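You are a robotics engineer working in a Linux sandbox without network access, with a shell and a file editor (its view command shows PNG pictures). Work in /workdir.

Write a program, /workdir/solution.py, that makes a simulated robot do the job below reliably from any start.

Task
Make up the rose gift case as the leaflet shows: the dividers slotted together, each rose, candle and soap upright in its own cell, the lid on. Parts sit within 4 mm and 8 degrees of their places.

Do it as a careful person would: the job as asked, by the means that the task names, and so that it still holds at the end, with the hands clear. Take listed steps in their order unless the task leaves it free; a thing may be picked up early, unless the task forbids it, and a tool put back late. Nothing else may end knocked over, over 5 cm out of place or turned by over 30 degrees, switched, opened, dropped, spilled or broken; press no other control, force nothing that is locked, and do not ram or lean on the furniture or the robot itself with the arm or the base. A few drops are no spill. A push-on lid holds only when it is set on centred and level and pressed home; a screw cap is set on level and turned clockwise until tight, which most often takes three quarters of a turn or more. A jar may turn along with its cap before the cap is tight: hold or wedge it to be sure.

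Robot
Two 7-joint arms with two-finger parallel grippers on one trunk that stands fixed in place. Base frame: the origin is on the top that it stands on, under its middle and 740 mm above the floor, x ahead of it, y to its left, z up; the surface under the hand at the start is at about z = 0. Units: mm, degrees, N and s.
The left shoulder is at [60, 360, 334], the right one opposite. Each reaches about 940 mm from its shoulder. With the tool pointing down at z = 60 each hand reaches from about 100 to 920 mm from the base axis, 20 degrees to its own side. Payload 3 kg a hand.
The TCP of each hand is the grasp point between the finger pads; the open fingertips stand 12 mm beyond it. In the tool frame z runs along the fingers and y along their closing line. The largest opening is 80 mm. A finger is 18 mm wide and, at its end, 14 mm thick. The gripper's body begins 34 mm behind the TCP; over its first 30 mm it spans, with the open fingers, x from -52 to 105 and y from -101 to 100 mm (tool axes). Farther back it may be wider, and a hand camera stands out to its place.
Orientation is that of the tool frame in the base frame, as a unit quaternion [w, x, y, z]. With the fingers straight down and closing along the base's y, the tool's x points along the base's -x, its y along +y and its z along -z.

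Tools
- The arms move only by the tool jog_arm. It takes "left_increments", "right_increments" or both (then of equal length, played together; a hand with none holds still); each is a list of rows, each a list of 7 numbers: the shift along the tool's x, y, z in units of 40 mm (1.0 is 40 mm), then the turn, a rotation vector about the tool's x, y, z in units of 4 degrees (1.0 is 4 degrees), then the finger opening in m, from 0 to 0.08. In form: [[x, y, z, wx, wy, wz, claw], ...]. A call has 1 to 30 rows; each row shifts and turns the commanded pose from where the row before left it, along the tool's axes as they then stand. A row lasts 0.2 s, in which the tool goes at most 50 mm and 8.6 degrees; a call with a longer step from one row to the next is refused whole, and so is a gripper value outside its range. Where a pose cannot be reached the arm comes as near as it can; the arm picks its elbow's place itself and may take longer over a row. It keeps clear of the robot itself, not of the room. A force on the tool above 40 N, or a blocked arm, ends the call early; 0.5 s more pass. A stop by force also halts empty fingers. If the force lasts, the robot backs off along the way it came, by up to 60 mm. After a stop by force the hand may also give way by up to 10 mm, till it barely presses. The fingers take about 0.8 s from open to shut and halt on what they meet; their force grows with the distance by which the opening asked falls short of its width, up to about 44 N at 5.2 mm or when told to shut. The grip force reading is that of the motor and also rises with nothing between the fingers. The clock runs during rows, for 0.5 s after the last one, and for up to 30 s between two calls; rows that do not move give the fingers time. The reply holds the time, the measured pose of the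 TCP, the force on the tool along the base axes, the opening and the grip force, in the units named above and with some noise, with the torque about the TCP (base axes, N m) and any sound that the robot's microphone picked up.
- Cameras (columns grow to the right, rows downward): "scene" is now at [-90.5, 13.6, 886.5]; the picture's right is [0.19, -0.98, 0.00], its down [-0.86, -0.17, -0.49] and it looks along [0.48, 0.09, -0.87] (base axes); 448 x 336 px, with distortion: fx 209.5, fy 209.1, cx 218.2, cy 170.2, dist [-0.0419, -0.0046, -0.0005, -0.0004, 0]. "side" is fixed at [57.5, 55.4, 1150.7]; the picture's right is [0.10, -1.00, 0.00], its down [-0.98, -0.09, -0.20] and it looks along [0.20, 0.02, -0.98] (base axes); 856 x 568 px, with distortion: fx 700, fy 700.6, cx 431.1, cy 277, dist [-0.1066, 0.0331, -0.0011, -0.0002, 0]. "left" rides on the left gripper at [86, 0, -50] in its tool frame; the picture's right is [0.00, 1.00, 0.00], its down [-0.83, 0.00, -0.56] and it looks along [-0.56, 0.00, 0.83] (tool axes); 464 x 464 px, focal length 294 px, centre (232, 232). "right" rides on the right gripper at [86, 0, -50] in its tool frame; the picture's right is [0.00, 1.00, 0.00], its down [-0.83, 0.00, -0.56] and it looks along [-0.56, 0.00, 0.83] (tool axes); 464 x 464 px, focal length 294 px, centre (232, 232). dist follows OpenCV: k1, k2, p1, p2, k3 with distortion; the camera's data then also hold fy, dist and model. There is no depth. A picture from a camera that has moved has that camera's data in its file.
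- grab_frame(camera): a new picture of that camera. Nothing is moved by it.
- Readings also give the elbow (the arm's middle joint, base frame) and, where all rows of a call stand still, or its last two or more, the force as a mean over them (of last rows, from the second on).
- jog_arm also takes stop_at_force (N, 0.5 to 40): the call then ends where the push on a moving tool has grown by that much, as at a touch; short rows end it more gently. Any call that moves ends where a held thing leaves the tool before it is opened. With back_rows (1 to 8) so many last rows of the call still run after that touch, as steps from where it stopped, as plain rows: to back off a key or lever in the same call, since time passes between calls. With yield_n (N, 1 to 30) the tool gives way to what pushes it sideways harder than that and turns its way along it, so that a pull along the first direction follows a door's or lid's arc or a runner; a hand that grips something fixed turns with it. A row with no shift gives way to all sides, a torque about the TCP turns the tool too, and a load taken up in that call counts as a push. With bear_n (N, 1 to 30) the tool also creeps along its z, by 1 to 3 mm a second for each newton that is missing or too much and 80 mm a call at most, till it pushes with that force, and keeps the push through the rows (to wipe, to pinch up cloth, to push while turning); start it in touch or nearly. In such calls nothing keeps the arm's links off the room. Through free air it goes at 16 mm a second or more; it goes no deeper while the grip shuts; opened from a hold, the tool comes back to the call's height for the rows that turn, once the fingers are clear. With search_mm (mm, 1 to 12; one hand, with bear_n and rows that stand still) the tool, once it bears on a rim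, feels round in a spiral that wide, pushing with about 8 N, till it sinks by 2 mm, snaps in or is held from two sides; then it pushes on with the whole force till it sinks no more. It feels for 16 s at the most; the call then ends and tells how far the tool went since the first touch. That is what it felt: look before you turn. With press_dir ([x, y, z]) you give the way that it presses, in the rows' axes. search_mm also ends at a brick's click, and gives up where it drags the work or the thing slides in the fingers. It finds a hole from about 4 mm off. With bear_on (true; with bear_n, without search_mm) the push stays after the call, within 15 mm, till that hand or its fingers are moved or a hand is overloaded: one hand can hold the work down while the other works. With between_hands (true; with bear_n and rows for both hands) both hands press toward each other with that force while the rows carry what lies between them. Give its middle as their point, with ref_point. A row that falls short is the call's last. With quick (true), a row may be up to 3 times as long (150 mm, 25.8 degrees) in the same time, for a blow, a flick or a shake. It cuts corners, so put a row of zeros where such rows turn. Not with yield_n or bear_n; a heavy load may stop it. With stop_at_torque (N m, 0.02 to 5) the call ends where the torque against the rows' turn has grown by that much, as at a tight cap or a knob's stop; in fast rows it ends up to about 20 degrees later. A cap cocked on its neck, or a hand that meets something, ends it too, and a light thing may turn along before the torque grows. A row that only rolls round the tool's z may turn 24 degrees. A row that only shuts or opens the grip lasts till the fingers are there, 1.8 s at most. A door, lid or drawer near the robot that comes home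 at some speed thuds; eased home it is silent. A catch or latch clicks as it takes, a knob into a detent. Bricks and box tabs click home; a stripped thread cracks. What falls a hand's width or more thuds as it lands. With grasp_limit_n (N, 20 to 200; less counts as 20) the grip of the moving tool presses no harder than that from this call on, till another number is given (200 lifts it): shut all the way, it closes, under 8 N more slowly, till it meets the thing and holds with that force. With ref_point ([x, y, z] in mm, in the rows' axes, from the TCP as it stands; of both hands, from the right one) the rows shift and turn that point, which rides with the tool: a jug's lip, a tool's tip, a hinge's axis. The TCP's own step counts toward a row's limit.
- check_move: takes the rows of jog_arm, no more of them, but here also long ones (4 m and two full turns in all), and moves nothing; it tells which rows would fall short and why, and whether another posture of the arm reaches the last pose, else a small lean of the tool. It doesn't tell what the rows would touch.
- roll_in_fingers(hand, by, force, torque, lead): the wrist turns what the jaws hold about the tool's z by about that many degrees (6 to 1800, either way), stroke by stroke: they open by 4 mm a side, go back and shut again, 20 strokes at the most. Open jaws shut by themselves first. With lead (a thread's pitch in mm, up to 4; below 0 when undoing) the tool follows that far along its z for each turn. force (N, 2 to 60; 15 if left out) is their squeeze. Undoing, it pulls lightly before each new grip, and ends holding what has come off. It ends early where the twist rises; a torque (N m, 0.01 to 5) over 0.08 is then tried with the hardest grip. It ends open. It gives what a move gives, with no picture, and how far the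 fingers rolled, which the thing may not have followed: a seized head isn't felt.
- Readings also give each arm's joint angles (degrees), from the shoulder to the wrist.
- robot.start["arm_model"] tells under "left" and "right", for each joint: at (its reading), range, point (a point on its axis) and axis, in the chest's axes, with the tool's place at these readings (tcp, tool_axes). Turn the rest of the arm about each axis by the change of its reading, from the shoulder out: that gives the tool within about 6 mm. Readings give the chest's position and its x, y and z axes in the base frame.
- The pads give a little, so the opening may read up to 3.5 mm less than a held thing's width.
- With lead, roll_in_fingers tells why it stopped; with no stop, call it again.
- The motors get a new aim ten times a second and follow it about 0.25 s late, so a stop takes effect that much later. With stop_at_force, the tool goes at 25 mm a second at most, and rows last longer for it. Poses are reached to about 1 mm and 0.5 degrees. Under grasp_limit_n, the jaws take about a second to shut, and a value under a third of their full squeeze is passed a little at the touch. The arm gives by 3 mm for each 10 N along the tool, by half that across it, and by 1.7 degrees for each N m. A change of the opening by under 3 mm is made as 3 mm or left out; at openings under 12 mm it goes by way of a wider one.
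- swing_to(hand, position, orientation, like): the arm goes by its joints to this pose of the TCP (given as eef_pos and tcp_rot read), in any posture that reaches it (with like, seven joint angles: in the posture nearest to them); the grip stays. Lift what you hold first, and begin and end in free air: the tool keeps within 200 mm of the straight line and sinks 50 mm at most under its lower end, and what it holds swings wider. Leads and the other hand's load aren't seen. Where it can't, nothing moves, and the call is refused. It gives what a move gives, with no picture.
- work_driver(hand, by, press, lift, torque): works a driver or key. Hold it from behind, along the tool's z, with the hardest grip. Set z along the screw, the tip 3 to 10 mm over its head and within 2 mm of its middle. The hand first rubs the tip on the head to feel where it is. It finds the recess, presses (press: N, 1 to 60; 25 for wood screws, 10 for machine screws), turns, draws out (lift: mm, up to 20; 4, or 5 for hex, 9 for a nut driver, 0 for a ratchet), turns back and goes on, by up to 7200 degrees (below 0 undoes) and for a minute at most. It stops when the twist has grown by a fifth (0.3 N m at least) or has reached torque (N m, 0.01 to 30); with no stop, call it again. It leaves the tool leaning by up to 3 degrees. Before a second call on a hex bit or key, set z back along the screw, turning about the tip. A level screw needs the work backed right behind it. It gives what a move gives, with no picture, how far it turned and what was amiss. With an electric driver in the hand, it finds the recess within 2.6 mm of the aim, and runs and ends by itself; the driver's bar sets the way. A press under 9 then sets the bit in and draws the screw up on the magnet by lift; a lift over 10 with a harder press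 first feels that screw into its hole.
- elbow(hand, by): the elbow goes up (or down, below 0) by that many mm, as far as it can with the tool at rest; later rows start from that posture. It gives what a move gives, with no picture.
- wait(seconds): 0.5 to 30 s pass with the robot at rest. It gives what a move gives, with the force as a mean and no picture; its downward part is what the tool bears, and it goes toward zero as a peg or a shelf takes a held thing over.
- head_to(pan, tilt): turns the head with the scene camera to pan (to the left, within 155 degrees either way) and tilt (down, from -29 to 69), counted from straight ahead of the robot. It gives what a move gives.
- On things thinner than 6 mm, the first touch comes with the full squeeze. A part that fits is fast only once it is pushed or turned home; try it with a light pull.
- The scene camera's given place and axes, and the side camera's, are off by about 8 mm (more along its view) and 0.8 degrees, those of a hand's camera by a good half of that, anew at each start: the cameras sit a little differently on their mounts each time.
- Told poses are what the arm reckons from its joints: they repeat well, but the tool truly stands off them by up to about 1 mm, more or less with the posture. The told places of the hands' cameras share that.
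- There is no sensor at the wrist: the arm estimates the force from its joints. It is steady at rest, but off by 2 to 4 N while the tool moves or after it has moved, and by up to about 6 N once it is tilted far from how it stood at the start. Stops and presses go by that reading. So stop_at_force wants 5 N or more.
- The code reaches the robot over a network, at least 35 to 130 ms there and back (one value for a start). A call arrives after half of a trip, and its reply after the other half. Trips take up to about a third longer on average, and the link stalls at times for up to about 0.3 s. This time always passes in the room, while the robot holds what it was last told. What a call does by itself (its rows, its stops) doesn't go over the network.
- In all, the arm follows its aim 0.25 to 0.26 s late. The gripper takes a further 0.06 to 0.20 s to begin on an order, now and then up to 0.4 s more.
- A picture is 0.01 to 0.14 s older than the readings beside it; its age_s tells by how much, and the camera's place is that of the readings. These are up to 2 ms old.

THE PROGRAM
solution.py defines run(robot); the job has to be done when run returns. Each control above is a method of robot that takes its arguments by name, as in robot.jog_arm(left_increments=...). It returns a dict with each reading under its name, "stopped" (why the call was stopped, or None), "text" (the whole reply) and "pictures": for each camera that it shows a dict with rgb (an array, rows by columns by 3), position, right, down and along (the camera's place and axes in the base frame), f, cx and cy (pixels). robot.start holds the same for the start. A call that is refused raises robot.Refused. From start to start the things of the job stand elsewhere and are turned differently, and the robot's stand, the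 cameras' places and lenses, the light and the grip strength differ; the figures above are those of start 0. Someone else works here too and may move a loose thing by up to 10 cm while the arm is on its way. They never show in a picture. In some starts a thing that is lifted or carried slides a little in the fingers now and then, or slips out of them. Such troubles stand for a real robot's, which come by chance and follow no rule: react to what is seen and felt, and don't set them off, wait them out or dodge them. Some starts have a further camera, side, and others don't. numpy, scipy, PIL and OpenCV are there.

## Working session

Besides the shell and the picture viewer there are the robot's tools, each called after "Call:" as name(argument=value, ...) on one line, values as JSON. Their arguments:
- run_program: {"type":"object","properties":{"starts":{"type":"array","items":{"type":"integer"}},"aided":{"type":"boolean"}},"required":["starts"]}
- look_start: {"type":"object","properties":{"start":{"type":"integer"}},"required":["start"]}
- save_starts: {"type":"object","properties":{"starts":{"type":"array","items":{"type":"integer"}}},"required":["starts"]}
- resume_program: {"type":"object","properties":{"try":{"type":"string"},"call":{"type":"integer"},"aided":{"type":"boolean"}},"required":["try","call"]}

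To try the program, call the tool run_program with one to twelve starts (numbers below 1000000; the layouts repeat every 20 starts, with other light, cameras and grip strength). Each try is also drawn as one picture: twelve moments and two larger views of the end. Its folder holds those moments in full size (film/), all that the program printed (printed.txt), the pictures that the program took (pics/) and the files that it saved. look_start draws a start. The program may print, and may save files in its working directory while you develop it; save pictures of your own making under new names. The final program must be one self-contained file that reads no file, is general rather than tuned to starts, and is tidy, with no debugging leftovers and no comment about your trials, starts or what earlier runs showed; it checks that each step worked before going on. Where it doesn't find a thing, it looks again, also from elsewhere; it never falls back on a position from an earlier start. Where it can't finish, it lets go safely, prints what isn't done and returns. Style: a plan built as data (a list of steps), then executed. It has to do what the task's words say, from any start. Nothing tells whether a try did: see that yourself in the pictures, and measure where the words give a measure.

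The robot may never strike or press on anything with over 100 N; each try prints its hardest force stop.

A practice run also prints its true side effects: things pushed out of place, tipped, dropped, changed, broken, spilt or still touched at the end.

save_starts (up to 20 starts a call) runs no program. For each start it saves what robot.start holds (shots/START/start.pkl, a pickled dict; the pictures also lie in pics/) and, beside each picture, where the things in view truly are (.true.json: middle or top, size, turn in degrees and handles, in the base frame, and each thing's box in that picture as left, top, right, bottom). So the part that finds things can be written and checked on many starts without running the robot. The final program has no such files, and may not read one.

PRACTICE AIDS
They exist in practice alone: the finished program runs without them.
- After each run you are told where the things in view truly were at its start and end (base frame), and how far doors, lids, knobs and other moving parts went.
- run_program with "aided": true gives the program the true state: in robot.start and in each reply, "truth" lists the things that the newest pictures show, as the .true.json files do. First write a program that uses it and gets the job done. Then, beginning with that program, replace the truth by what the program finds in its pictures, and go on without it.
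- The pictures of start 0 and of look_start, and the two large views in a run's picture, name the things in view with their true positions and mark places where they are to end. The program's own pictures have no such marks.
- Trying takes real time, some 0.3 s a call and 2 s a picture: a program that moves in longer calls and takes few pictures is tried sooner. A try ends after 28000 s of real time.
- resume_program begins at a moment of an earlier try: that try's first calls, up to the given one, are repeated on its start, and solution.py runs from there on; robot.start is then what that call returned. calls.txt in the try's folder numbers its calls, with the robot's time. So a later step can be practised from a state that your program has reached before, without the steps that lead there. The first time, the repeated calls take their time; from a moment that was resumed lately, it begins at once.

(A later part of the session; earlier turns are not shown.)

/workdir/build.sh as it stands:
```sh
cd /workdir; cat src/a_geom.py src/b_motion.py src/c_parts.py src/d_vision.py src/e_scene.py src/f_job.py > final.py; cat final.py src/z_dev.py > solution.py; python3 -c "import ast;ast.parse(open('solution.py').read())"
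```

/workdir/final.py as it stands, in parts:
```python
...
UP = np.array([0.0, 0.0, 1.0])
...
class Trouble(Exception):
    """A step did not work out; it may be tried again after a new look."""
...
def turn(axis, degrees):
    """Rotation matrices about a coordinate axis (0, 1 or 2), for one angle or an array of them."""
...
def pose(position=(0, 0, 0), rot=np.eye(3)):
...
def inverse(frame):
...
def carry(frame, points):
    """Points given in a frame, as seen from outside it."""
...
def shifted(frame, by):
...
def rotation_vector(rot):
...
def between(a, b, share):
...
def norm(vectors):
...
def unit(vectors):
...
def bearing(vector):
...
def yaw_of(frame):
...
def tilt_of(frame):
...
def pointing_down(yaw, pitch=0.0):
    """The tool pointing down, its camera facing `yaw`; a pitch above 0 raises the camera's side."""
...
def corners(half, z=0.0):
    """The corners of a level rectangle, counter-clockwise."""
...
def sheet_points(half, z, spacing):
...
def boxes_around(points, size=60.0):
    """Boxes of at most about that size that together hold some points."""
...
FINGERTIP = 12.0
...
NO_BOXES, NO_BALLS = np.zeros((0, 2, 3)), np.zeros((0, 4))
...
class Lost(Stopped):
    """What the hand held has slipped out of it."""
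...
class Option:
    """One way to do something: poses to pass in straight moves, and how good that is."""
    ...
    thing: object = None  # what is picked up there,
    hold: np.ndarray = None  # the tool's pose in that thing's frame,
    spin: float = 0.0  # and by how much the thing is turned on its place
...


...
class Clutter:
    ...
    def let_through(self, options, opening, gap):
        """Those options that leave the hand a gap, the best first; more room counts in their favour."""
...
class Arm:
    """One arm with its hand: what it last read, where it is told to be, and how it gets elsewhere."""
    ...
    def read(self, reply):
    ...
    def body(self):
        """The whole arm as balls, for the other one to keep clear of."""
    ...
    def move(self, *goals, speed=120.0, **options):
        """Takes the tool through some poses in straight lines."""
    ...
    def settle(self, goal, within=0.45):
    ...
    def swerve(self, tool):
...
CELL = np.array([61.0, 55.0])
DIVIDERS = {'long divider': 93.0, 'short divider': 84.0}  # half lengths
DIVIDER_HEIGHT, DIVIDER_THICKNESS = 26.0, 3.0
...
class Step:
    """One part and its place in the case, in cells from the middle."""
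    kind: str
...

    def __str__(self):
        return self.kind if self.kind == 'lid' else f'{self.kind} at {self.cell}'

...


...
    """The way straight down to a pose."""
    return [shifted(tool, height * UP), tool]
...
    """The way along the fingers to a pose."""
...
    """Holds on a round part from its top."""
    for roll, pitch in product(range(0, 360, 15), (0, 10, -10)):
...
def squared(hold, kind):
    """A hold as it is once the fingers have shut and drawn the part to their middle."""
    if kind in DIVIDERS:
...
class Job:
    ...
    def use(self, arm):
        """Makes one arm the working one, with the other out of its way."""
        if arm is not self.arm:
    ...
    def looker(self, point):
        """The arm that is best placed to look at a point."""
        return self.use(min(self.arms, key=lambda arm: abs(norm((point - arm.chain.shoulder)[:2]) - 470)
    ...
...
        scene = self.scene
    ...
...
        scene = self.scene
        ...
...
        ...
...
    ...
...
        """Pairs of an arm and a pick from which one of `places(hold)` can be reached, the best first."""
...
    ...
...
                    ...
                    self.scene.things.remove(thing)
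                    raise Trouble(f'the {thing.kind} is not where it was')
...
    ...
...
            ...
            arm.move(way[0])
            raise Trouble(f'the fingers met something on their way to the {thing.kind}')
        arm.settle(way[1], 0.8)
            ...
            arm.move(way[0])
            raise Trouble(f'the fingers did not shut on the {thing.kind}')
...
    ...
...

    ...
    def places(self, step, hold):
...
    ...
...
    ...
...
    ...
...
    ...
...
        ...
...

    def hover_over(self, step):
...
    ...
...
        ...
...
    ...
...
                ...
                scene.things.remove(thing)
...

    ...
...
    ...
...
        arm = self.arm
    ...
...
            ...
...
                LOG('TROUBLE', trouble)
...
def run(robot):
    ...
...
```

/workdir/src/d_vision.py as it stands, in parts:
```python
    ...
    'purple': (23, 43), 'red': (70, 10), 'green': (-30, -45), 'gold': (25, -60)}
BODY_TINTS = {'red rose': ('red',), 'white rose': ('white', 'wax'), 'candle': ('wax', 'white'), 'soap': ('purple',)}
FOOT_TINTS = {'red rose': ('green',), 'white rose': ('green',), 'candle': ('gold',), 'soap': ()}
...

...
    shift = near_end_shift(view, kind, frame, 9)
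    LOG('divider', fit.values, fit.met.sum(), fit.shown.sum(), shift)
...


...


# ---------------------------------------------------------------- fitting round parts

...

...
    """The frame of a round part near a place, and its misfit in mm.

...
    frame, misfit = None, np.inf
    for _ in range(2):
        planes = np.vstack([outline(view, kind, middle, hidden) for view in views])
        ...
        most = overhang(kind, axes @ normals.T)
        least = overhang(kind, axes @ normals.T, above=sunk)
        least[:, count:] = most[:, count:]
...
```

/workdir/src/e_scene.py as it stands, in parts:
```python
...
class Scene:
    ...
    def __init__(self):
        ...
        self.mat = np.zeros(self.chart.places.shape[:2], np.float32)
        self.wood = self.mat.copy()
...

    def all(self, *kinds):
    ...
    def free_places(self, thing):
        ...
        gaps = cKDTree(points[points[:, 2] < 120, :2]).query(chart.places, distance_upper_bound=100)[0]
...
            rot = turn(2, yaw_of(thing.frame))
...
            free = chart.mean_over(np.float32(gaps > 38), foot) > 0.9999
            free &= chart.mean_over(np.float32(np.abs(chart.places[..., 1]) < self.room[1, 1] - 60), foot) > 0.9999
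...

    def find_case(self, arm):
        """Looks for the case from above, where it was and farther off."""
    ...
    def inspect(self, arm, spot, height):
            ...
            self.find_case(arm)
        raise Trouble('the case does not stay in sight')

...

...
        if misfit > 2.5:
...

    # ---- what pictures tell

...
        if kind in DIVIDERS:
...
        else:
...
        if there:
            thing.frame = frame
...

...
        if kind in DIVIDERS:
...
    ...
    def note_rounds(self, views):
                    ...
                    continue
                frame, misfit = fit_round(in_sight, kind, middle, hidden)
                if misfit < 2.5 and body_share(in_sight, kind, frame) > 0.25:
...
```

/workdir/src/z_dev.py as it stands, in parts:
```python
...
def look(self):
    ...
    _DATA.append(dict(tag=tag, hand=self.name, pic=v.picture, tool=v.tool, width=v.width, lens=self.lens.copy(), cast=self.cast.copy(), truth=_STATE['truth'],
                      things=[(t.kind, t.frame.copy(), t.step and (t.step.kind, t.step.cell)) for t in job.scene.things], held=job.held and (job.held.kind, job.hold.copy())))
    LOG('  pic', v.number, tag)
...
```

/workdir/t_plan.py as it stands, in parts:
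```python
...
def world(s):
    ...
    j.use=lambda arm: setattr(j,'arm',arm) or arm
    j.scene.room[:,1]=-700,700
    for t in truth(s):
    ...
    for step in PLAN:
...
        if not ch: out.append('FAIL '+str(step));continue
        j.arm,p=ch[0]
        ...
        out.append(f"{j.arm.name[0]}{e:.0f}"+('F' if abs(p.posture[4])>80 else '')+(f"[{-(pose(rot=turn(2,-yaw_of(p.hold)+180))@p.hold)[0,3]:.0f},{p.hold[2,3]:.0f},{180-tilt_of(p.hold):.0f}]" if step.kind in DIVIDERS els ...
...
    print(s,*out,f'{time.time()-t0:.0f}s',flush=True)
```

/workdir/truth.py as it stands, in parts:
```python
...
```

```bash
cd /workdir && python3 - <<'E'
s=open('src/d_vision.py').read()
old=s[s.index("def refit_divider"):s.index("# ---------------------------------------------------------------- fitting round parts")]
new='''def refit_divider(view, kind, frame, spread):
    """The frame of a divider that is seen edge on, and whether its edge shows near the frame given."""
    frame, fit = fit_level([view], edge_marks(DIVIDERS[kind] - 4), frame, spread, (14, 8, 4, 3))
    shift = near_end_shift(view, kind, frame, 9)
    LOG('divider', fit.values, fit.met.sum(), fit.shown.sum(), shift)
    return frame @ pose((shift or 0, 0, 0)), fit.shares()[0] > 0.4


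def fit_sunk_divider(views, kind, seat, hidden):
    """The frame of a divider in or on its grooves, or None. Either of its ends may be stuck on the rim."""
    half, guesses = DIVIDERS[kind], []
    for lifts in ((0, 0), (10, 10), (25, 25), (25, 0), (0, 25)):
        guesses.append(seat @ pose(np.mean(lifts) * UP, turn(1, np.degrees((lifts[0] - lifts[1]) / (2 * half)))))
    frame, fit = best_fit([fit_free(views, 'blue', edge_marks(half - 8), guess, [0.1, 2, 6, 0.1, 4, 1], (6, 3, 2),
                                    hidden) for guess in guesses])
    LOG('sunk', (inverse(seat) @ frame)[:3, 3], rotation_vector((inverse(seat) @ frame)[:3, :3]), fit.shares(), fit.shown.sum(1))
    return frame if fit.shares().min() > 0.45 else None


'''
s=s.replace(old,new)
s=s.replace('''def fit_round(views, kind, middle, axes=AXES, bias=STANDING_FIRST, hidden=(), ground=(0.0, MAT_TOP)):
    """The frame of a round part near a place, and its misfit in mm.

    `bias` counts against each of the axes; `ground` is the range of heights on which the part may rest."""
    frame, misfit = None, np.inf
''','''def fit_round(views, kind, middle, hidden, axis=None, ground=(0.0, MAT_TOP), sunk=0.0):
    """The frame of a round part near a place, and its misfit in mm.

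    Its axis may be known. It rests at a height in the range `ground`, and its lowest `sunk` mm may be hidden."""
    axes, bias = (AXES, STANDING_FIRST) if axis is None else (np.array([axis]), 0)
    sunk = max(sunk, 9.0 * bool(FOOT_TINTS[kind]))  # a foot in shade is missed
    frame, misfit = None, np.inf
''')
s=s.replace("above=9.0 * bool(FOOT_TINTS[kind]))  # a foot in shade is missed","above=sunk)")
open('src/d_vision.py','w').write(s)

s=open('src/e_scene.py').read()
s=s.replace("fit_round(in_sight, kind, middle, hidden=hidden)","fit_round(in_sight, kind, middle, hidden)")
s=s.replace("def find_case(self, arm, hidden=lambda view: []):","def find_case(self, arm):")
s=s.replace('''        if thing.kind == 'lid':
            rot = turn(2, yaw_of(thing.frame))
            foot = sheet_points(LID_SIDES, 0, 5) @ rot.T
''','''        if thing.kind not in PROFILES:
            rot = turn(2, yaw_of(thing.frame))
            foot = sheet_points(surface_points(thing.kind).max(0)[:2], 0, 5) @ rot.T
''')
s=s.replace('''    # ---- what pictures tell
''','''    def look_around(self, arm, target, yaw=None):
        """Looks at a place from above, notes what is there, and returns the loose things seen."""
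        self.views = self.pair_over(arm, target, 280, 150, yaw)
        self.note_ground(self.views)
        return self.update(self.views)

    def look_closely(self, arm, thing):
        """Measures how a round part lies or leans."""
        self.views = self.views[-1:] + self.pair_over(arm, thing.middle(), 150, 170)
        frame, misfit = fit_round(self.views, thing.kind, thing.middle(), self.screens(thing.kind))
        if misfit > 2.5:
            raise Trouble(f'the {thing.kind} cannot be made out')
        thing.frame = self.at_rest(frame)

    # ---- what pictures tell

    def confirm(self, thing, view):
        """Refines a thing's place by a close picture; returns whether it still is there."""
        kind, frame = thing.kind, thing.frame
        if kind in DIVIDERS:
            frame, there = refit_divider(view, kind, frame, [0.1, 4, 2])
        elif kind == 'lid':
            frame, fit = fit_free(self.views + [view], 'gold', LID_MARKS, frame, [3, 3, 3, 2, 2, 3], (5, 3, 2))
            LOG('lid', fit.values, fit.shares(), fit.shown.sum(1))
            there = fit.shares()[-1] > 0.3
        else:
            lowest = thing.points()[:, 2].min()
            seen, misfit = fit_round([view], kind, thing.middle(), self.screens(kind), frame[:3, 2], (lowest, lowest),
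                                     CASE_TOP * self.in_case(thing))
            shift = (seen[:3, 3] - frame[:3, 3]) * (1, 1, 0) if misfit < 3 else np.full(3, np.inf)
            LOG('round', shift, misfit, body_share([view], kind, frame))
            there = norm(shift) < 7 and body_share([view], kind, frame) > 0.25
            frame = shifted(frame, shift / 2) if there else frame
        if there:
            thing.frame = frame
        return there

    def measure_placed(self, kind, place, views):
        """The frame of a part that was set at a place in the case, or None if it is not to be seen there."""
        if kind in DIVIDERS:
            return fit_sunk_divider(views, kind, place, self.solids(*PROFILES))
        if kind == 'lid':
            frame, fit = fit_free(views, 'gold', LID_MARKS, place, [6, 6, 10, 6, 6, 4], (12, 8, 4, 3, 2))
            LOG('lid on', (inverse(place) @ frame)[:3, 3], rotation_vector((inverse(place) @ frame)[:3, :3]), fit.shares())
            return frame if fit.shares().min() > 0.4 else None
        frame, misfit = fit_round(views, kind, carry(place, WAIST * UP), self.solids('case'), UP,
                                  (CASE_FLOOR, CASE_TOP), CASE_TOP - CASE_FLOOR)
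        LOG('in cell', None if frame is None else (inverse(place) @ frame)[:3, 3], misfit)
        return frame if misfit < 2.5 else None
''')
s=s.replace('''        self.wood = self.mat.copy()
''','''        self.wood = self.mat.copy()
        self.views = []  # the last pictures of loose things
''')
open('src/e_scene.py','w').write(s)
E
cat > src/f_job.py <<'E'


# ---------------------------------------------------------------- the plan

@dataclass(frozen=True)
class Step:
    """One part and its place in the case, in cells from the middle."""
    kind: str
    cell: tuple = (0, 0)

    def __str__(self):
        return self.kind if self.kind == 'lid' else f'{self.kind} at {self.cell}'

    def frame(self, case):
        z = LID_SEAT if self.kind == 'lid' else CASE_FLOOR
        return case.frame @ pose([*CELL * self.cell, z], turn(2, 90 * (self.kind == 'short divider')))


LID_SEAT = 12.0
PLAN = [
    Step('long divider', (0, 0.5)), Step('long divider', (0, -0.5)),
    Step('short divider', (0.5, 0)), Step('short divider', (-0.5, 0)),
    Step('candle', (1, 0)), Step('candle', (-1, 0)),
    Step('soap', (0, 1)), Step('soap', (0, -1)),
    Step('white rose', (0, 0)),
    Step('red rose', (1, 1)), Step('red rose', (1, -1)), Step('red rose', (-1, 1)), Step('red rose', (-1, -1)),
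    Step('lid'),
]
TRIES_A_STEP = 5


# ---------------------------------------------------------------- ways to hold the parts

@dataclass(frozen=True)
class Handling:
    opening: float  # of the fingers on their way to the part
    force: float  # of the grip
    widths: tuple  # between which the fingers stand when they hold it
    hover: float  # the height over its place at which it is carried there,
    clear: float  # and at which it just touches nothing yet


HANDLING = {**dict.fromkeys(DIVIDERS, Handling(12, 200, (0.8, 4.5), 45, 30)),
            **dict.fromkeys(PROFILES, Handling(53, 20, (26, 46), 62, 36)),
            'soap': Handling(56, 20, (26, 46), 62, 36), 'lid': Handling(44, 200, (15, 25), 62, 42)}
ROUND_GRIP = CASE_TOP + 1.5 + FINGERTIP - CASE_FLOOR  # the height of the grip at which the fingers clear the dividers
APPROACH = 58.0


def over(tool, height=APPROACH):
    """The way straight down to a pose."""
    return [shifted(tool, height * UP), tool]


def toward(tool):
    """The way along the fingers to a pose."""
    return [shifted(tool, -APPROACH * unit(tool[:3, 2] - 0.5 * UP)), tool]


def divider_holds(thing):
    """Holds between a divider's slots, above its holders, with one of its ends in sight."""
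    offsets = (18, 45, 60, 72) if thing.kind == 'long divider' else (12, 45, 55, 66)
    for (rank, offset), depth, flip, pitch in product(enumerate(offsets), (19, 14, 10, 7), (0, 180), (0, 12, -12, 24)):
        lowest = depth + 9 * abs(np.sin(np.radians(pitch)))
        if lowest < (14.5 if abs(offset - HOLDER_PLACE) < 24 else 21):
            height = DIVIDER_HEIGHT - depth + FINGERTIP * np.cos(np.radians(pitch))
            yield (1.5 * depth - 5 * rank - 0.4 * abs(pitch),
                   pose(rot=turn(2, flip)) @ pose((offset, 0, height), pointing_down(0, pitch)))


def upright_holds(thing):
    """Holds on a round part from its top."""
    for roll, pitch in product(range(0, 360, 15), (0, 10, -10)):
        yield -abs(pitch), pose((ROUND_GRIP + 0.15 * abs(pitch)) * UP, pointing_down(roll, pitch))


def lying_holds(thing):
    """Holds on a lying round part with the fingers level, leaning toward its top; shallow ones as a last resort."""
    upward = thing.frame[2, :3]
    for pitch, flip, rise in product(range(-70, 75, 5), (0, 180), (0, 10, 17)):
        hold = pose(28 * UP + rise * upward, pointing_down(bearing(-upward) + flip, pitch))
        if (thing.frame @ hold)[2, 2] < -0.5:
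            yield -0.5 * abs(pitch - 45) - 2 * rise, hold


def lid_holds(thing):
    for roll in range(0, 360, 45):
        yield 0, pose((LID_TOP + 2.5 + FINGERTIP) * UP, pointing_down(roll))


def is_lying(thing):
    return thing.kind in PROFILES and tilt_of(thing.frame) > 35


def picks_of(thing):
    holds = (divider_holds if thing.kind in DIVIDERS else lid_holds if thing.kind == 'lid'
             else lying_holds if is_lying(thing) else upright_holds)
    return [Option(score, toward(thing.frame @ hold), thing, hold) for score, hold in holds(thing)]


def squared(hold, kind):
    """A hold as it is once the fingers have shut and drawn the part to their middle."""
    if kind in DIVIDERS:
        square = Rotation.align_vectors([(0, np.sign(hold[1, 1]), 0)], [hold[:3, 1]])[0].as_matrix()
        return pose(hold[:3, 3] * (1, 0, 1), square @ hold[:3, :3])
    return hold @ pose((0, -(hold[:3, 3] * (1, 1, 0)) @ hold[:3, 1], 0))


def offset_from(place, thing):
    """How far the worst point of a thing is from where it belongs."""
    kind = thing.kind
    points = (edge_marks(DIVIDERS[kind])[[0, -1], :3] if kind in DIVIDERS
              else corners(LID_SIDES, LID_TOP) if kind == 'lid' else [(0, 0, 30)])
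    return cKDTree(carry(place, points)).query(carry(thing.frame, points))[0].max()


# ---------------------------------------------------------------- doing it

class Job:
    def __init__(self, robot):
        self.robot = robot
        self.arms = [Arm(robot, name) for name in ('right', 'left')]
        self.scene = Scene()
        self.arm = None  # the one that works; the other one rests
        self.held, self.hold = None, None  # the thing in its hand, and the tool's pose in that thing's frame
        self.mishap = None  # where something last went wrong

    # ---- the two arms

    def other(self, arm):
        return self.arms[arm is self.arms[0]]

    def use(self, arm):
        """Makes one arm the working one, with the other out of its way."""
        if arm is not self.arm:
            self.rest(self.other(arm))
            self.arm = arm
        return arm

    def rest(self, arm):
        arm.reach_any([Option(0, [pose((x, arm.side * 470, 560), pointing_down(arm.side * 20))]) for x in (400, 440)],
                      self.scene.clutter())
        self.other(arm).neighbour = arm.body()

    def looker(self, point):
        """The arm that is best placed to look at a point."""
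        return self.use(min(self.arms, key=lambda arm: abs(norm((point - arm.chain.shoulder)[:2]) - 470)
                            - 130 * (arm is self.arm)))

    # ---- finding things

    def prepare(self):
        scene, surveys = self.scene, []
        for arm in self.arms:
            arm.move(shifted(arm.aim, [min(0, 520 - arm.aim[0, 3]), 0, max(0, 330 - arm.aim[2, 3])]), speed=200)
            self.other(arm).neighbour = arm.body()
        for arm in self.arms[::-1]:
            surveys.append(scene.survey(self.use(arm)))
            scene.calibrate(arm, surveys[-1])
            scene.note_ground(surveys[-1])
        scene.note_room()
        scene.note_leaflet(sum(surveys, []))
        for views in surveys:
            scene.update(views)
        LOG(scene.room[:, 1], [(thing.kind, *thing.middle().round().tolist(), round(tilt_of(thing.frame))) for thing in scene.things])

    def is_missing(self, kind):
        return len(self.scene.all(kind)) < sum(step.kind == kind for step in PLAN)

    def search(self, kind):
        """Looks for missing things of a kind: where something last went wrong, and then all over the table."""
        scene = self.scene
        if self.is_missing(kind) and self.mishap is not None:
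            scene.look_around(self.looker(self.mishap), self.mishap)
        for arm in (self.arm, self.other(self.arm)):
            if self.is_missing(kind):
                scene.update(scene.survey(self.use(arm), height=arm.random.uniform(330, 420)))

    def find(self, kind):
        """The loose things of a kind that are best taken next, where a new look shows them."""
        scene = self.scene

        def urgency(thing):
            return 0 if scene.in_case(thing) else 1 + (tilt_of(thing.frame) > 11) + is_lying(thing)

        self.search(kind)
        if not scene.loose(kind):
            raise Trouble(f'no {kind} is to be seen')
        first = min(scene.loose(kind), key=urgency)
        if scene.in_case(first) and not is_lying(first):
            return [first]
        spot = first.middle() + (40 * (kind in DIVIDERS), 0, LID_TOP * (kind == 'lid'))
        seen = scene.look_around(self.looker(spot), spot, yaw_of(first.frame) if kind in DIVIDERS else None)
        things = sorted([thing for thing in seen if thing.kind == kind], key=urgency)
        LOG('found', [(thing.kind, *thing.middle().round().tolist(), round(tilt_of(thing.frame))) for thing in seen])
        if not things:
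            raise Trouble(f'the {kind} is not where it was')
        if kind in PROFILES and tilt_of(things[0].frame) > 11:
            scene.look_closely(self.arm, things[0])
            LOG('closely', things[0].middle(), tilt_of(things[0].frame), things[0].frame[:3, 2])
            return things[:1]
        return [thing for thing in things if urgency(thing) == urgency(things[0])]

    # ---- picking up

    def choose(self, things, places):
        """Pairs of an arm and a pick from which one of `places(hold)` can be reached, the best first."""
        scene, fitting, ranked = self.scene, [], []
        for thing in things:
            fitting += scene.clutter(thing).let_through(picks_of(thing), HANDLING[thing.kind].opening,
                                                        0.5 if scene.in_case(thing) else 2.0)
        clutter = scene.clutter()
        for arm in self.arms:
            fitting.sort(key=lambda pick: 0.06 * abs(arm.swerve(pick.way[1])) - pick.score)
            enough = len(ranked) + 3
            for pick in arm.rank(fitting, clutter, count=20):
                onward = arm.rank_onward(pick.posture, places(pick.hold), clutter)
                if onward:
                    ranked.append((pick.score + 0.5 * onward[0].score + 6 * (arm is self.arm), arm, pick))
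                if len(ranked) == enough:
                    break
        LOG('choose', len(fitting), [(a.name[0], round(s)) for s, a, _ in ranked])
        return [(arm, pick) for _, arm, pick in sorted(ranked, key=lambda entry: -entry[0])]

    def take(self, things, places):
        """Picks one of some things up; returns False if neither hand can get at any of them."""
        for arm, pick in self.choose(things, places):
            thing = pick.thing
            LOG('hold', arm.name, thing.kind, thing.middle(), pick.hold[:3, 3], tilt_of(pick.hold), yaw_of(pick.hold), pick.posture)
            self.use(arm).grip(HANDLING[thing.kind].opening)
            if arm.reach(pick.way, self.scene.clutter()):
                if not self.scene.confirm(thing, arm.look()):
                    self.scene.things.remove(thing)
                    raise Trouble(f'the {thing.kind} is not where it was')
                self.grasp(thing, toward(thing.frame @ pick.hold))
                return True
        return False

    def grasp(self, thing, way):
        """Goes in along a way, shuts the fingers on a thing and lifts it."""
        arm, scene, handling = self.arm, self.scene, HANDLING[thing.kind]
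        scene.things.remove(thing)
        arm.move(between(*way, 0.35))
        if arm.feel(way[1][:3, 3] - arm.aim[:3, 3], 10, speed=25) > 3:
            arm.move(way[0])
            raise Trouble(f'the fingers met something on their way to the {thing.kind}')
        arm.settle(way[1], 0.8)
        arm.grip(0, grasp_limit_n=handling.force)
        LOG('gripped', arm.width)
        if not self.grips(thing):
            arm.grip(handling.opening)
            arm.move(way[0])
            raise Trouble(f'the fingers did not shut on the {thing.kind}')
        if thing.kind in DIVIDERS and not scene.in_case(thing):
            scene.things.append(Thing('holder', thing.frame))
        self.note_hold(thing, squared(inverse(thing.frame) @ arm.tool, thing.kind))
        arm.move(shifted(arm.aim, 12 * UP), speed=40)
        arm.move(shifted(arm.aim, 50 * UP))
        self.check_grip()

    def grips(self, thing):
        least, most = HANDLING[thing.kind].widths
        return least < self.arm.width < most

    def check_grip(self):
        if not self.grips(self.held):
            raise Lost(f'the {self.held.kind} has slipped out')

    def note_hold(self, thing, hold):
        self.held, self.hold = thing, hold
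        self.arm.load = boxes_around(carry(inverse(hold), surface_points(thing.kind))) if thing else NO_BOXES

    # ---- putting down

    def places(self, step, hold):
        """The ways to set a part that is held so at its place in the case."""
        scene, spins = self.scene, (0, 180)
        if step.kind in PROFILES:
            spins = [side * bearing(CELL) + flip - bearing(-hold[:3, 0]) for side in (1, -1) for flip in spins]
        place, handling = step.frame(scene.one('case')), HANDLING[step.kind]
        options = [Option(0, over(place @ pose(rot=turn(2, spin)) @ hold, handling.hover), spin=spin) for spin in spins]
        unplaced = [thing for thing in scene.loose(step.kind) if scene.in_case(thing)]
        clutter = scene.clutter(*unplaced, *scene.all(*DIVIDERS) * (step.kind in PROFILES))
        return clutter.let_through(options, handling.opening, 0.5)

    def spare_places(self, thing, away_from=()):
        """A function that gives the ways to set a thing, held somehow, at a free spot."""
        frames = [frame for frame in self.scene.free_places(thing)
                  if all(norm(other.middle() - frame[:3, 3]) > 110 for other in away_from)][:24:2]
        spins = range(0, 360, 45 if thing.kind in PROFILES else 180)
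        clutter = self.scene.clutter(thing)
        return lambda hold: clutter.let_through(
            [Option(-0.03 * norm(frame[:3, 3] - thing.middle()), over(frame @ pose(rot=turn(2, spin)) @ hold))
             for frame in frames for spin in spins], HANDLING[thing.kind].opening + 8, 4)

    def carry_to(self, options):
        arm, clutter = self.arm, self.scene.clutter()
        option = arm.reach_any(arm.rank_onward(arm.posture, options, clutter, count=6), clutter)
        self.check_grip()
        return option

    def release(self, wider=0.0):
        arm, thing = self.arm, self.held
        thing.frame = arm.tool @ inverse(self.hold)
        self.scene.things.append(thing)
        self.note_hold(None, None)
        arm.grip(HANDLING[thing.kind].opening + wider)
        arm.move(toward(arm.aim)[0], speed=80)
        return thing

    def put_down(self, places):
        """Sets the held thing down at a free spot."""
        arm, tool = self.arm, self.carry_to(places(self.hold)).way[1]
        LOG('put down at', tool[:3, 3], tilt_of(tool))
        SNAP(arm, 'put down')
        arm.move(shifted(tool, 16 * UP), speed=70)
        left = arm.feel(-18 * UP, 8, speed=12)
        LOG('left', left)
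        self.release(wider=8)

    def set_aside(self, things, away_from=()):
        """Sets the first of some things that a hand can get at upright on a free spot; returns whether it did."""
        for thing in things:
            places = self.spare_places(thing, away_from)
            if self.take([thing], places):
                self.put_down(places)
                return True
        return False

    def make_room(self, things):
        """Moves a neighbour of some things that the hands cannot get at."""
        tree = cKDTree(np.vstack([thing.points() for thing in things]))
        others = [thing for thing in self.scene.loose('lid', *PROFILES) if thing not in things]
        gaps = {thing: tree.query(thing.points())[0].min() - 30 * (thing.kind == 'lid') for thing in others}
        if not self.set_aside(sorted([thing for thing in others if gaps[thing] < 70], key=gaps.get), things):
            raise Trouble(f'neither hand can get at the {things[0].kind}')

    def hover_over(self, step):
        """Brings the held thing over its place and measures both anew; returns the tool's pose at that place."""
        scene, arm, kind = self.scene, self.arm, step.kind
        for _ in range(3):
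            spin = self.carry_to(self.places(step, self.hold)).spin
            view = arm.look()
            frame = view.tool @ inverse(self.hold)
            if kind in DIVIDERS:
                frame = refit_divider(view, kind, frame, [0.1, 1.5, 0.3])[0]
            elif kind == 'lid':
                frame, fit = fit_free([view], 'gold', LID_MARKS, frame, [2, 2, 2, 3, 3, 3], (10, 6, 3, 2))
                LOG('in hand', fit.values, fit.shares(), fit.met.sum())
            self.note_hold(self.held, inverse(frame) @ view.tool)
            if scene.track_case([view], [] if kind == 'lid' else Thing(kind, frame).solids()):
                return step.frame(scene.one('case')) @ pose(rot=turn(2, spin)) @ self.hold
            arm.move(shifted(arm.aim, 60 * UP))
            scene.find_case(arm)
        raise Trouble('the case does not stay in sight')

    def set_in(self, step):
        """Lowers the held thing onto its place and lets go of it."""
        arm, clear = self.arm, HANDLING[step.kind].clear
        tool = self.hover_over(step)
        arm.move(shifted(tool, clear * UP), speed=60)
        arm.settle(shifted(tool, clear * UP))
        arm.feel(-(clear + 8 * (step.kind == 'lid')) * UP, 8, speed=14)
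        LOG('lowered', arm.force, arm.tool[:3, 3] - tool[:3, 3])
        self.check_grip()
        if arm.tool[2, 3] - tool[2, 3] > 16:
            raise Trouble(f'the {step.kind} does not go in')
        self.release().step = step

    # ---- checking

    def placed(self, step):
        return next((thing for thing in self.scene.things if thing.step == step), None)

    def check(self, step):
        """Measures a part that was set in the case; unless it is at its place, it counts as loose again."""
        scene, thing = self.scene, self.placed(step)
        spot = [*CELL * step.cell, LID_SEAT + LID_TOP if step.kind == 'lid' else CASE_TOP]
        views = scene.inspect(self.arm, spot, 250 if step.kind == 'lid' else 190)
        place = step.frame(scene.one('case'))
        frame = scene.measure_placed(step.kind, place, views)
        if frame is not None:
            thing.frame = frame
        LOG('offset', frame is not None and offset_from(place, thing))
        if step.kind not in DIVIDERS:
            return
        if frame is None or offset_from(place, thing) > 3:
            thing.step = None
            if frame is None:
                scene.things.remove(thing)
            raise Trouble(f'the {step.kind} is not at its place')

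    # ---- the steps

    def attempt(self, step):
        """Works toward a step: does it, or clears away what keeps it from being done."""
        if self.held and not self.held.kind == step.kind in DIVIDERS:
            self.put_down(self.spare_places(self.held))
        if not self.held:
            things = self.find(step.kind)
            if is_lying(things[0]):
                return self.set_aside(things) or self.make_room(things)
            if not self.take(things, lambda hold: self.places(step, hold)):
                return self.set_aside(things * (step.kind in PROFILES)) or self.make_room(things)
        self.set_in(step)
        self.check(step)

    def recover(self):
        """Takes the hand up out of whatever went wrong."""
        arm = self.arm
        self.mishap = arm.tool[:3, 3] * (1, 1, 0)
        if self.held and not self.grips(self.held):
            self.note_hold(None, None)
        if arm.tool[2, 3] < 130:
            arm.move(shifted(arm.aim, min(130 - arm.tool[2, 3], 70) * UP), speed=60)

    def to_do(self):
        return [step for step in PLAN if not self.placed(step)]

    def work(self):
        tries = dict.fromkeys(PLAN, 0)
        while self.to_do() and tries[self.to_do()[0]] < TRIES_A_STEP:
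            step = self.to_do()[0]
            tries[step] += 1
            LOG('=====', step)
            try:
                self.attempt(step)
            except (Trouble, self.robot.Refused) as trouble:
                print(f'{step}: {trouble}')
                LOG('TROUBLE', trouble)
                self.recover()

    def finish(self):
        if self.held:
            self.put_down(self.spare_places(self.held))
        self.rest(self.arm)


def run(robot):
    job = Job(robot)
    job.prepare()
    job.work()
    job.finish()
    print('Not done: ' + ', '.join(map(str, job.to_do())) if job.to_do() else 'The gift case is made up.')
E
python3 - <<'E'
s=open('/workdir/src/z_dev.py').read()
s=s.replace("held=job.held and (job.held[0].kind, job.held[1].copy())","held=job.held and (job.held.kind, job.hold.copy())")
s=s.replace("[(t.kind, t.frame.copy()) for t in job.scene.things]","[(t.kind, t.frame.copy(), t.step and (t.step.kind, t.step.cell)) for t in job.scene.things]")
open('/workdir/src/z_dev.py','w').write(s)
s=open('/workdir/t_plan.py').read()
a=s.index("        L=j.loose");b=s.index("        if not ch")
s=s[:a]+"        ch=j.choose(j.scene.loose(step.kind),lambda h:j.places(step,h))\n"+s[b:]
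s=s.replace("p.thing.frame=step.frame(j.scene.one('case'))","p.thing.frame=step.frame(j.scene.one('case'));p.thing.step=step").replace("PLAN[:8]","PLAN")
open('/workdir/t_plan.py','w').write(s)
E
sh build.sh && python3 t_plan.py '[7,11]'
```

```text
7 FAIL long divider at (0, 0.5) FAIL long divider at (0, -0.5) FAIL short divider at (0.5, 0) FAIL short divider at (-0.5, 0) FAIL candle at (1, 0) FAIL candle at (-1, 0) FAIL soap at (0, 1) FAIL soap at (0, -1) FAIL white rose at (0, 0) FAIL red rose at (1, 1) FAIL red rose at (1, -1) FAIL red rose at (-1, 1) FAIL red rose at (-1, -1) FAIL lid 3s
11 FAIL long divider at (0, 0.5) FAIL long divider at (0, -0.5) FAIL short divider at (0.5, 0) FAIL short divider at (-0.5, 0) FAIL candle at (1, 0) FAIL candle at (-1, 0) FAIL soap at (0, 1) FAIL soap at (0, -1) FAIL white rose at (0, 0) FAIL red rose at (1, 1) FAIL red rose at (1, -1) FAIL red rose at (-1, 1) FAIL red rose at (-1, -1) FAIL lid 3s
```

```bash
cd /workdir && sed -i 's/pose((offset, 0, height), pointing_down(0, pitch))/pose((-offset, 0, height), pointing_down(0, pitch))/' src/f_job.py && python3 t_plan.py '[7]' v | head -5; cat > t3.py <<'E'
import sys;sys.argv=['','[]']
exec(open('t_plan.py').read())
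j=world(7);print([(t.kind,t.frame[:3,3]) for t in j.scene.things]);t=j.scene.loose('candle')[0]
c=j.scene.clutter(t);print(len(c.points), c.points.max(0))
E
python3 t3.py
```

```text
     choose 0 []
     choose 0 []
     choose 0 []
     choose 0 []
     choose 0 []
[('case', array([389.,  -7.,   0.])), ('long divider', array([207., 243.,   8.])), ('short divider', array([ 223., -278.,    8.])), ('long divider', array([247., 245.,   8.])), ('short divider', array([ 263., -279.,    8.])), ('candle', array([ 317., -170.,    8.])), ('candle', array([ 311., -259.,    8.])), ('white rose', array([ 310., -346.,    8.])), ('red rose', array([ 398., -204.,    8.])), ('red rose', array([ 394., -268.,    8.])), ('red rose', array([ 383., -399.,    8.])), ('soap', array([ 484., -176.,    8.])), ('soap', array([ 469., -284.,    8.])), ('red rose', array([ 466., -346.,    8.])), ('lid', array([387., 253.,   8.])), ('leaflet', array([549.,   6.,   0.]))]
4667 [695. 700. 265.]
```

```bash
cd /workdir && sed -i 's/    j.scene.room\[:,1\]=-700,700/    j.scene.room[:,1]=-700,700;j.scene.wood+=1/' t_plan.py && python3 t_plan.py '[7,11]'
```

```text
7 r45[18,31,0] r44[45,31,0] l39[12,19,12] l45[55,24,0] l45 l45 l45 l45 l45 l45 l45 r45 l45 r45 29s
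11 r19[72,28,12] l7F[72,31,12] l41[12,19,0] l32[55,24,0] l45 l45 r45 FAIL soap at (0, -1) l45 l45 l45 l45 r45 l25 28s
```

```bash
cd /workdir && sh build.sh
```

```text
(no output)
```

Call:
run_program(starts=[7,0,4,13], aided=true)

```text
start 7: the program ran to its end; ended at 770 s after 595 calls; force stops 0; side effects: none; picture: runs/010_start7/film.png
truly, at the start (base frame, mm): gift case middle [389.0, -7.0, 16.0], turned 6.0 degrees; long divider middle [207.0, 243.0, 21.0], turned -87.0 degrees; short divider middle [223.0, -278.0, 21.0], turned -91.0 degrees; long divider middle [247.0, 245.0, 21.0], turned -87.0 degrees; short divider middle [263.0, -279.0, 21.0], turned -91.0 degrees; votive candle middle [317.0, -170.0, 28.0], turned 113.0 degrees; votive candle middle [311.0, -259.0, 28.0], turned -115.0 degrees; rose bloom middle [310.0, -346.0, 29.0], turned 145.0 degrees; rose bloom middle [398.0, -204.0, 29.0], turned -91.0 degrees; rose bloom middle [394.0, -268.0, 29.0], turned 23.0 degrees; rose bloom middle [383.0, -399.0, 29.0], turned 3.0 degrees; round soap middle [484.0, -176.0, 27.0], turned 142.0 degrees; round soap middle [469.0, -284.0, 27.0], turned -91.0 degrees; rose bloom middle [466.0, -346.0, 29.0], turned -29.0 degrees; clear case lid middle [387.0, 253.0, 48.0], turned -87.0 degrees; gift case leaflet middle [624.0, 6.0, 133.0], turned -90.0 degrees
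truly, at the end (base frame, mm): gift case middle [389.0, -7.0, 16.0], turned 6.0 degrees; long divider middle [386.0, 20.0, 18.0], turned -174.0 degrees; short divider middle [419.0, -4.0, 18.0], turned -84.0 degrees; long divider middle [392.0, -34.0, 18.0], turned -174.0 degrees; short divider middle [358.0, -11.0, 18.0], turned -84.0 degrees; votive candle middle [327.0, -12.0, 25.0], turned -179.0 degrees; votive candle middle [449.0, 0.0, 25.0], turned -92.0 degrees; rose bloom middle [455.0, -56.0, 26.0], turned -147.0 degrees; rose bloom middle [443.0, 53.0, 26.0], turned -68.0 degrees; rose bloom middle [334.0, -67.0, 26.0], turned -49.0 degrees; rose bloom middle [323.0, 42.0, 26.0], turned -139.0 degrees; round soap middle [380.0, 45.0, 24.0], turned -155.0 degrees; round soap middle [396.0, -63.0, 24.0], turned 1.0 degrees; rose bloom middle [389.0, -6.0, 26.0], turned -5.0 degrees; clear case lid middle [390.0, -6.0, 52.0], turned -174.0 degrees
The gift case is made up.

start 0: the program ran to its end; ended at 822 s after 678 calls; force stops 0; side effects: none; picture: runs/010_start0/film.png
truly, at the start (base frame, mm): gift case middle [346.0, 92.0, 16.0], turned 98.0 degrees; long divider middle [228.0, 427.0, 21.0], turned -93.0 degrees; short divider middle [209.0, -179.0, 21.0], turned -96.0 degrees; long divider middle [268.0, 424.0, 21.0], turned -93.0 degrees; short divider middle [248.0, -184.0, 21.0], turned -96.0 degrees; votive candle middle [316.0, -112.0, 28.0], turned -96.0 degrees; votive candle middle [308.0, -190.0, 28.0], turned -96.0 degrees; rose bloom middle [285.0, -278.0, 29.0], turned -172.0 degrees; rose bloom middle [384.0, -99.0, 29.0], turned 162.0 degrees; rose bloom middle [410.0, -184.0, 29.0], turned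 94.0 degrees; rose bloom middle [385.0, -310.0, 29.0], turned 15.0 degrees; round soap middle [457.0, -111.0, 27.0], turned -83.0 degrees; round soap middle [478.0, -176.0, 27.0], turned -25.0 degrees; rose bloom middle [510.0, -308.0, 18.0], turned 123.0 degrees; clear case lid middle [444.0, 492.0, 47.0], turned -118.0 degrees; gift case leaflet middle [635.0, 113.0, 133.0], turned -92.0 degrees
truly, at the end (base frame, mm): gift case middle [347.0, 92.0, 16.0], turned 98.0 degrees; long divider middle [374.0, 96.0, 18.0], turned -82.0 degrees; short divider middle [351.0, 62.0, 18.0], turned -172.0 degrees; long divider middle [320.0, 88.0, 18.0], turned -82.0 degrees; short divider middle [343.0, 123.0, 18.0], turned -173.0 degrees; votive candle middle [354.0, 32.0, 25.0], turned -91.0 degrees; votive candle middle [338.0, 151.0, 25.0], turned -160.0 degrees; rose bloom middle [300.0, 25.0, 26.0], turned 153.0 degrees; rose bloom middle [409.0, 38.0, 26.0], turned -179.0 degrees; rose bloom middle [284.0, 144.0, 26.0], turned 119.0 degrees; rose bloom middle [393.0, 160.0, 26.0], turned 37.0 degrees; round soap middle [402.0, 100.0, 24.0], turned -73.0 degrees; round soap middle [292.0, 86.0, 24.0], turned 47.0 degrees; rose bloom middle [349.0, 94.0, 26.0], turned -175.0 degrees; clear case lid middle [348.0, 93.0, 52.0], turned 98.0 degrees
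The gift case is made up.

start 4: the program ran to its end; ended at 1039 s after 900 calls; force stops 0; side effects: none; picture: runs/010_start4/film.png
truly, at the start (base frame, mm): gift case middle [352.0, -18.0, 16.0], turned 163.0 degrees; long divider middle [206.0, 342.0, 21.0], turned -99.0 degrees; short divider middle [224.0, -329.0, 21.0], turned -87.0 degrees; long divider middle [246.0, 336.0, 21.0], turned -99.0 degrees; short divider middle [264.0, -327.0, 21.0], turned -87.0 degrees; votive candle middle [291.0, -193.0, 25.0], turned -172.0 degrees; votive candle middle [371.0, -258.0, 28.0], turned -83.0 degrees; rose bloom middle [310.0, -356.0, 29.0], turned 31.0 degrees; rose bloom middle [354.0, -204.0, 29.0], turned 3.0 degrees; rose bloom middle [302.0, -269.0, 29.0], turned -10.0 degrees; rose bloom middle [382.0, -395.0, 29.0], turned -87.0 degrees; round soap middle [453.0, -246.0, 27.0], turned -170.0 degrees; round soap middle [524.0, -410.0, 23.0], turned 20.0 degrees; rose bloom middle [450.0, -422.0, 29.0], turned -120.0 degrees; clear case lid middle [384.0, 315.0, 48.0], turned -99.0 degrees; gift case leaflet middle [623.0, -38.0, 133.0], turned -90.0 degrees
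truly, at the end (base frame, mm): gift case middle [352.0, -18.0, 16.0], turned 163.0 degrees; long divider middle [206.0, 342.0, 21.0], turned -99.0 degrees; short divider middle [224.0, -329.0, 21.0], turned -87.0 degrees; long divider middle [344.0, -45.0, 18.0], turned -17.0 degrees; short divider middle [264.0, -327.0, 21.0], turned -87.0 degrees; votive candle middle [291.0, -193.0, 25.0], turned -172.0 degrees; votive candle middle [371.0, -258.0, 28.0], turned -83.0 degrees; rose bloom middle [310.0, -356.0, 29.0], turned 31.0 degrees; rose bloom middle [354.0, -204.0, 29.0], turned 3.0 degrees; rose bloom middle [302.0, -269.0, 29.0], turned -10.0 degrees; rose bloom middle [382.0, -395.0, 29.0], turned -87.0 degrees; round soap middle [453.0, -246.0, 27.0], turned -170.0 degrees; round soap middle [524.0, -410.0, 23.0], turned 20.0 degrees; rose bloom middle [450.0, -422.0, 29.0], turned -120.0 degrees; clear case lid middle [389.0, 325.0, 48.0], turned -97.0 degrees
Not done: long divider at (0, -0.5), short divider at (0.5, 0), short divider at (-0.5, 0), candle at (1, 0), candle at (-1, 0), soap at (0, 1), soap at (0, -1), white rose at (0, 0), red rose at (1, 1), red rose at (1, -1), red rose at (-1, 1), red rose at (-1, -1), lid

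start 13: the program ran to its end; ended at 366 s after 295 calls; force stops 0; side effects: none; picture: runs/010_start13/film.png
truly, at the start (base frame, mm): gift case middle [234.0, 5.0, 16.0], turned 104.0 degrees; long divider middle [165.0, 296.0, 21.0], turned -89.0 degrees; short divider middle [174.0, -301.0, 21.0], turned -86.0 degrees; long divider middle [205.0, 297.0, 21.0], turned -89.0 degrees; short divider middle [214.0, -299.0, 21.0], turned -86.0 degrees; votive candle middle [269.0, -217.0, 28.0], turned -86.0 degrees; votive candle middle [260.0, -297.0, 28.0], turned -60.0 degrees; rose bloom middle [280.0, -372.0, 29.0], turned -86.0 degrees; rose bloom middle [329.0, -134.0, 18.0], turned -174.0 degrees; rose bloom middle [339.0, -271.0, 29.0], turned 52.0 degrees; rose bloom middle [355.0, -440.0, 18.0], turned 1.0 degrees; round soap middle [414.0, -206.0, 27.0], turned -86.0 degrees; round soap middle [464.0, -283.0, 24.0], turned -91.0 degrees; rose bloom middle [346.0, -348.0, 29.0], turned -128.0 degrees; clear case lid middle [375.0, 386.0, 47.0], turned 53.0 degrees; gift case leaflet middle [589.0, 10.0, 133.0], turned -91.0 degrees
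truly, at the end (base frame, mm): gift case middle [234.0, 5.0, 16.0], turned 104.0 degrees; long divider middle [260.0, 11.0, 18.0], turned -76.0 degrees; short divider middle [174.0, -301.0, 21.0], turned -86.0 degrees; long divider middle [207.0, -2.0, 18.0], turned -76.0 degrees; short divider middle [213.0, 31.0, 36.0], turned -166.0 degrees; votive candle middle [268.0, -217.0, 28.0], turned -86.0 degrees; votive candle middle [260.0, -297.0, 28.0], turned -60.0 degrees; rose bloom middle [279.0, -372.0, 29.0], turned -86.0 degrees; rose bloom middle [329.0, -134.0, 18.0], turned -174.0 degrees; rose bloom middle [338.0, -271.0, 29.0], turned 52.0 degrees; rose bloom middle [355.0, -440.0, 18.0], turned 1.0 degrees; round soap middle [414.0, -206.0, 27.0], turned -86.0 degrees; round soap middle [464.0, -283.0, 24.0], turned -91.0 degrees; rose bloom middle [346.0, -348.0, 29.0], turned -128.0 degrees; clear case lid middle [375.0, 386.0, 47.0], turned 53.0 degrees
short divider at (0.5, 0): the short divider is not at its place
short divider at (0.5, 0): the short divider is not at its place
short divider at (0.5, 0): the short divider is not at its place
short divider at (0.5, 0): the short divider is not at its place
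short divider at (0.5, 0): the short divider is not at its place
Not done: short divider at (0.5, 0), short divider at (-0.5, 0), candle at (1, 0), candle at (-1, 0), soap at (0, 1), soap at (0, -1), white rose at (0, 0), red rose at (1, 1), red rose at (1, -1), red rose at (-1, 1), red rose at (-1, -1), lid
```

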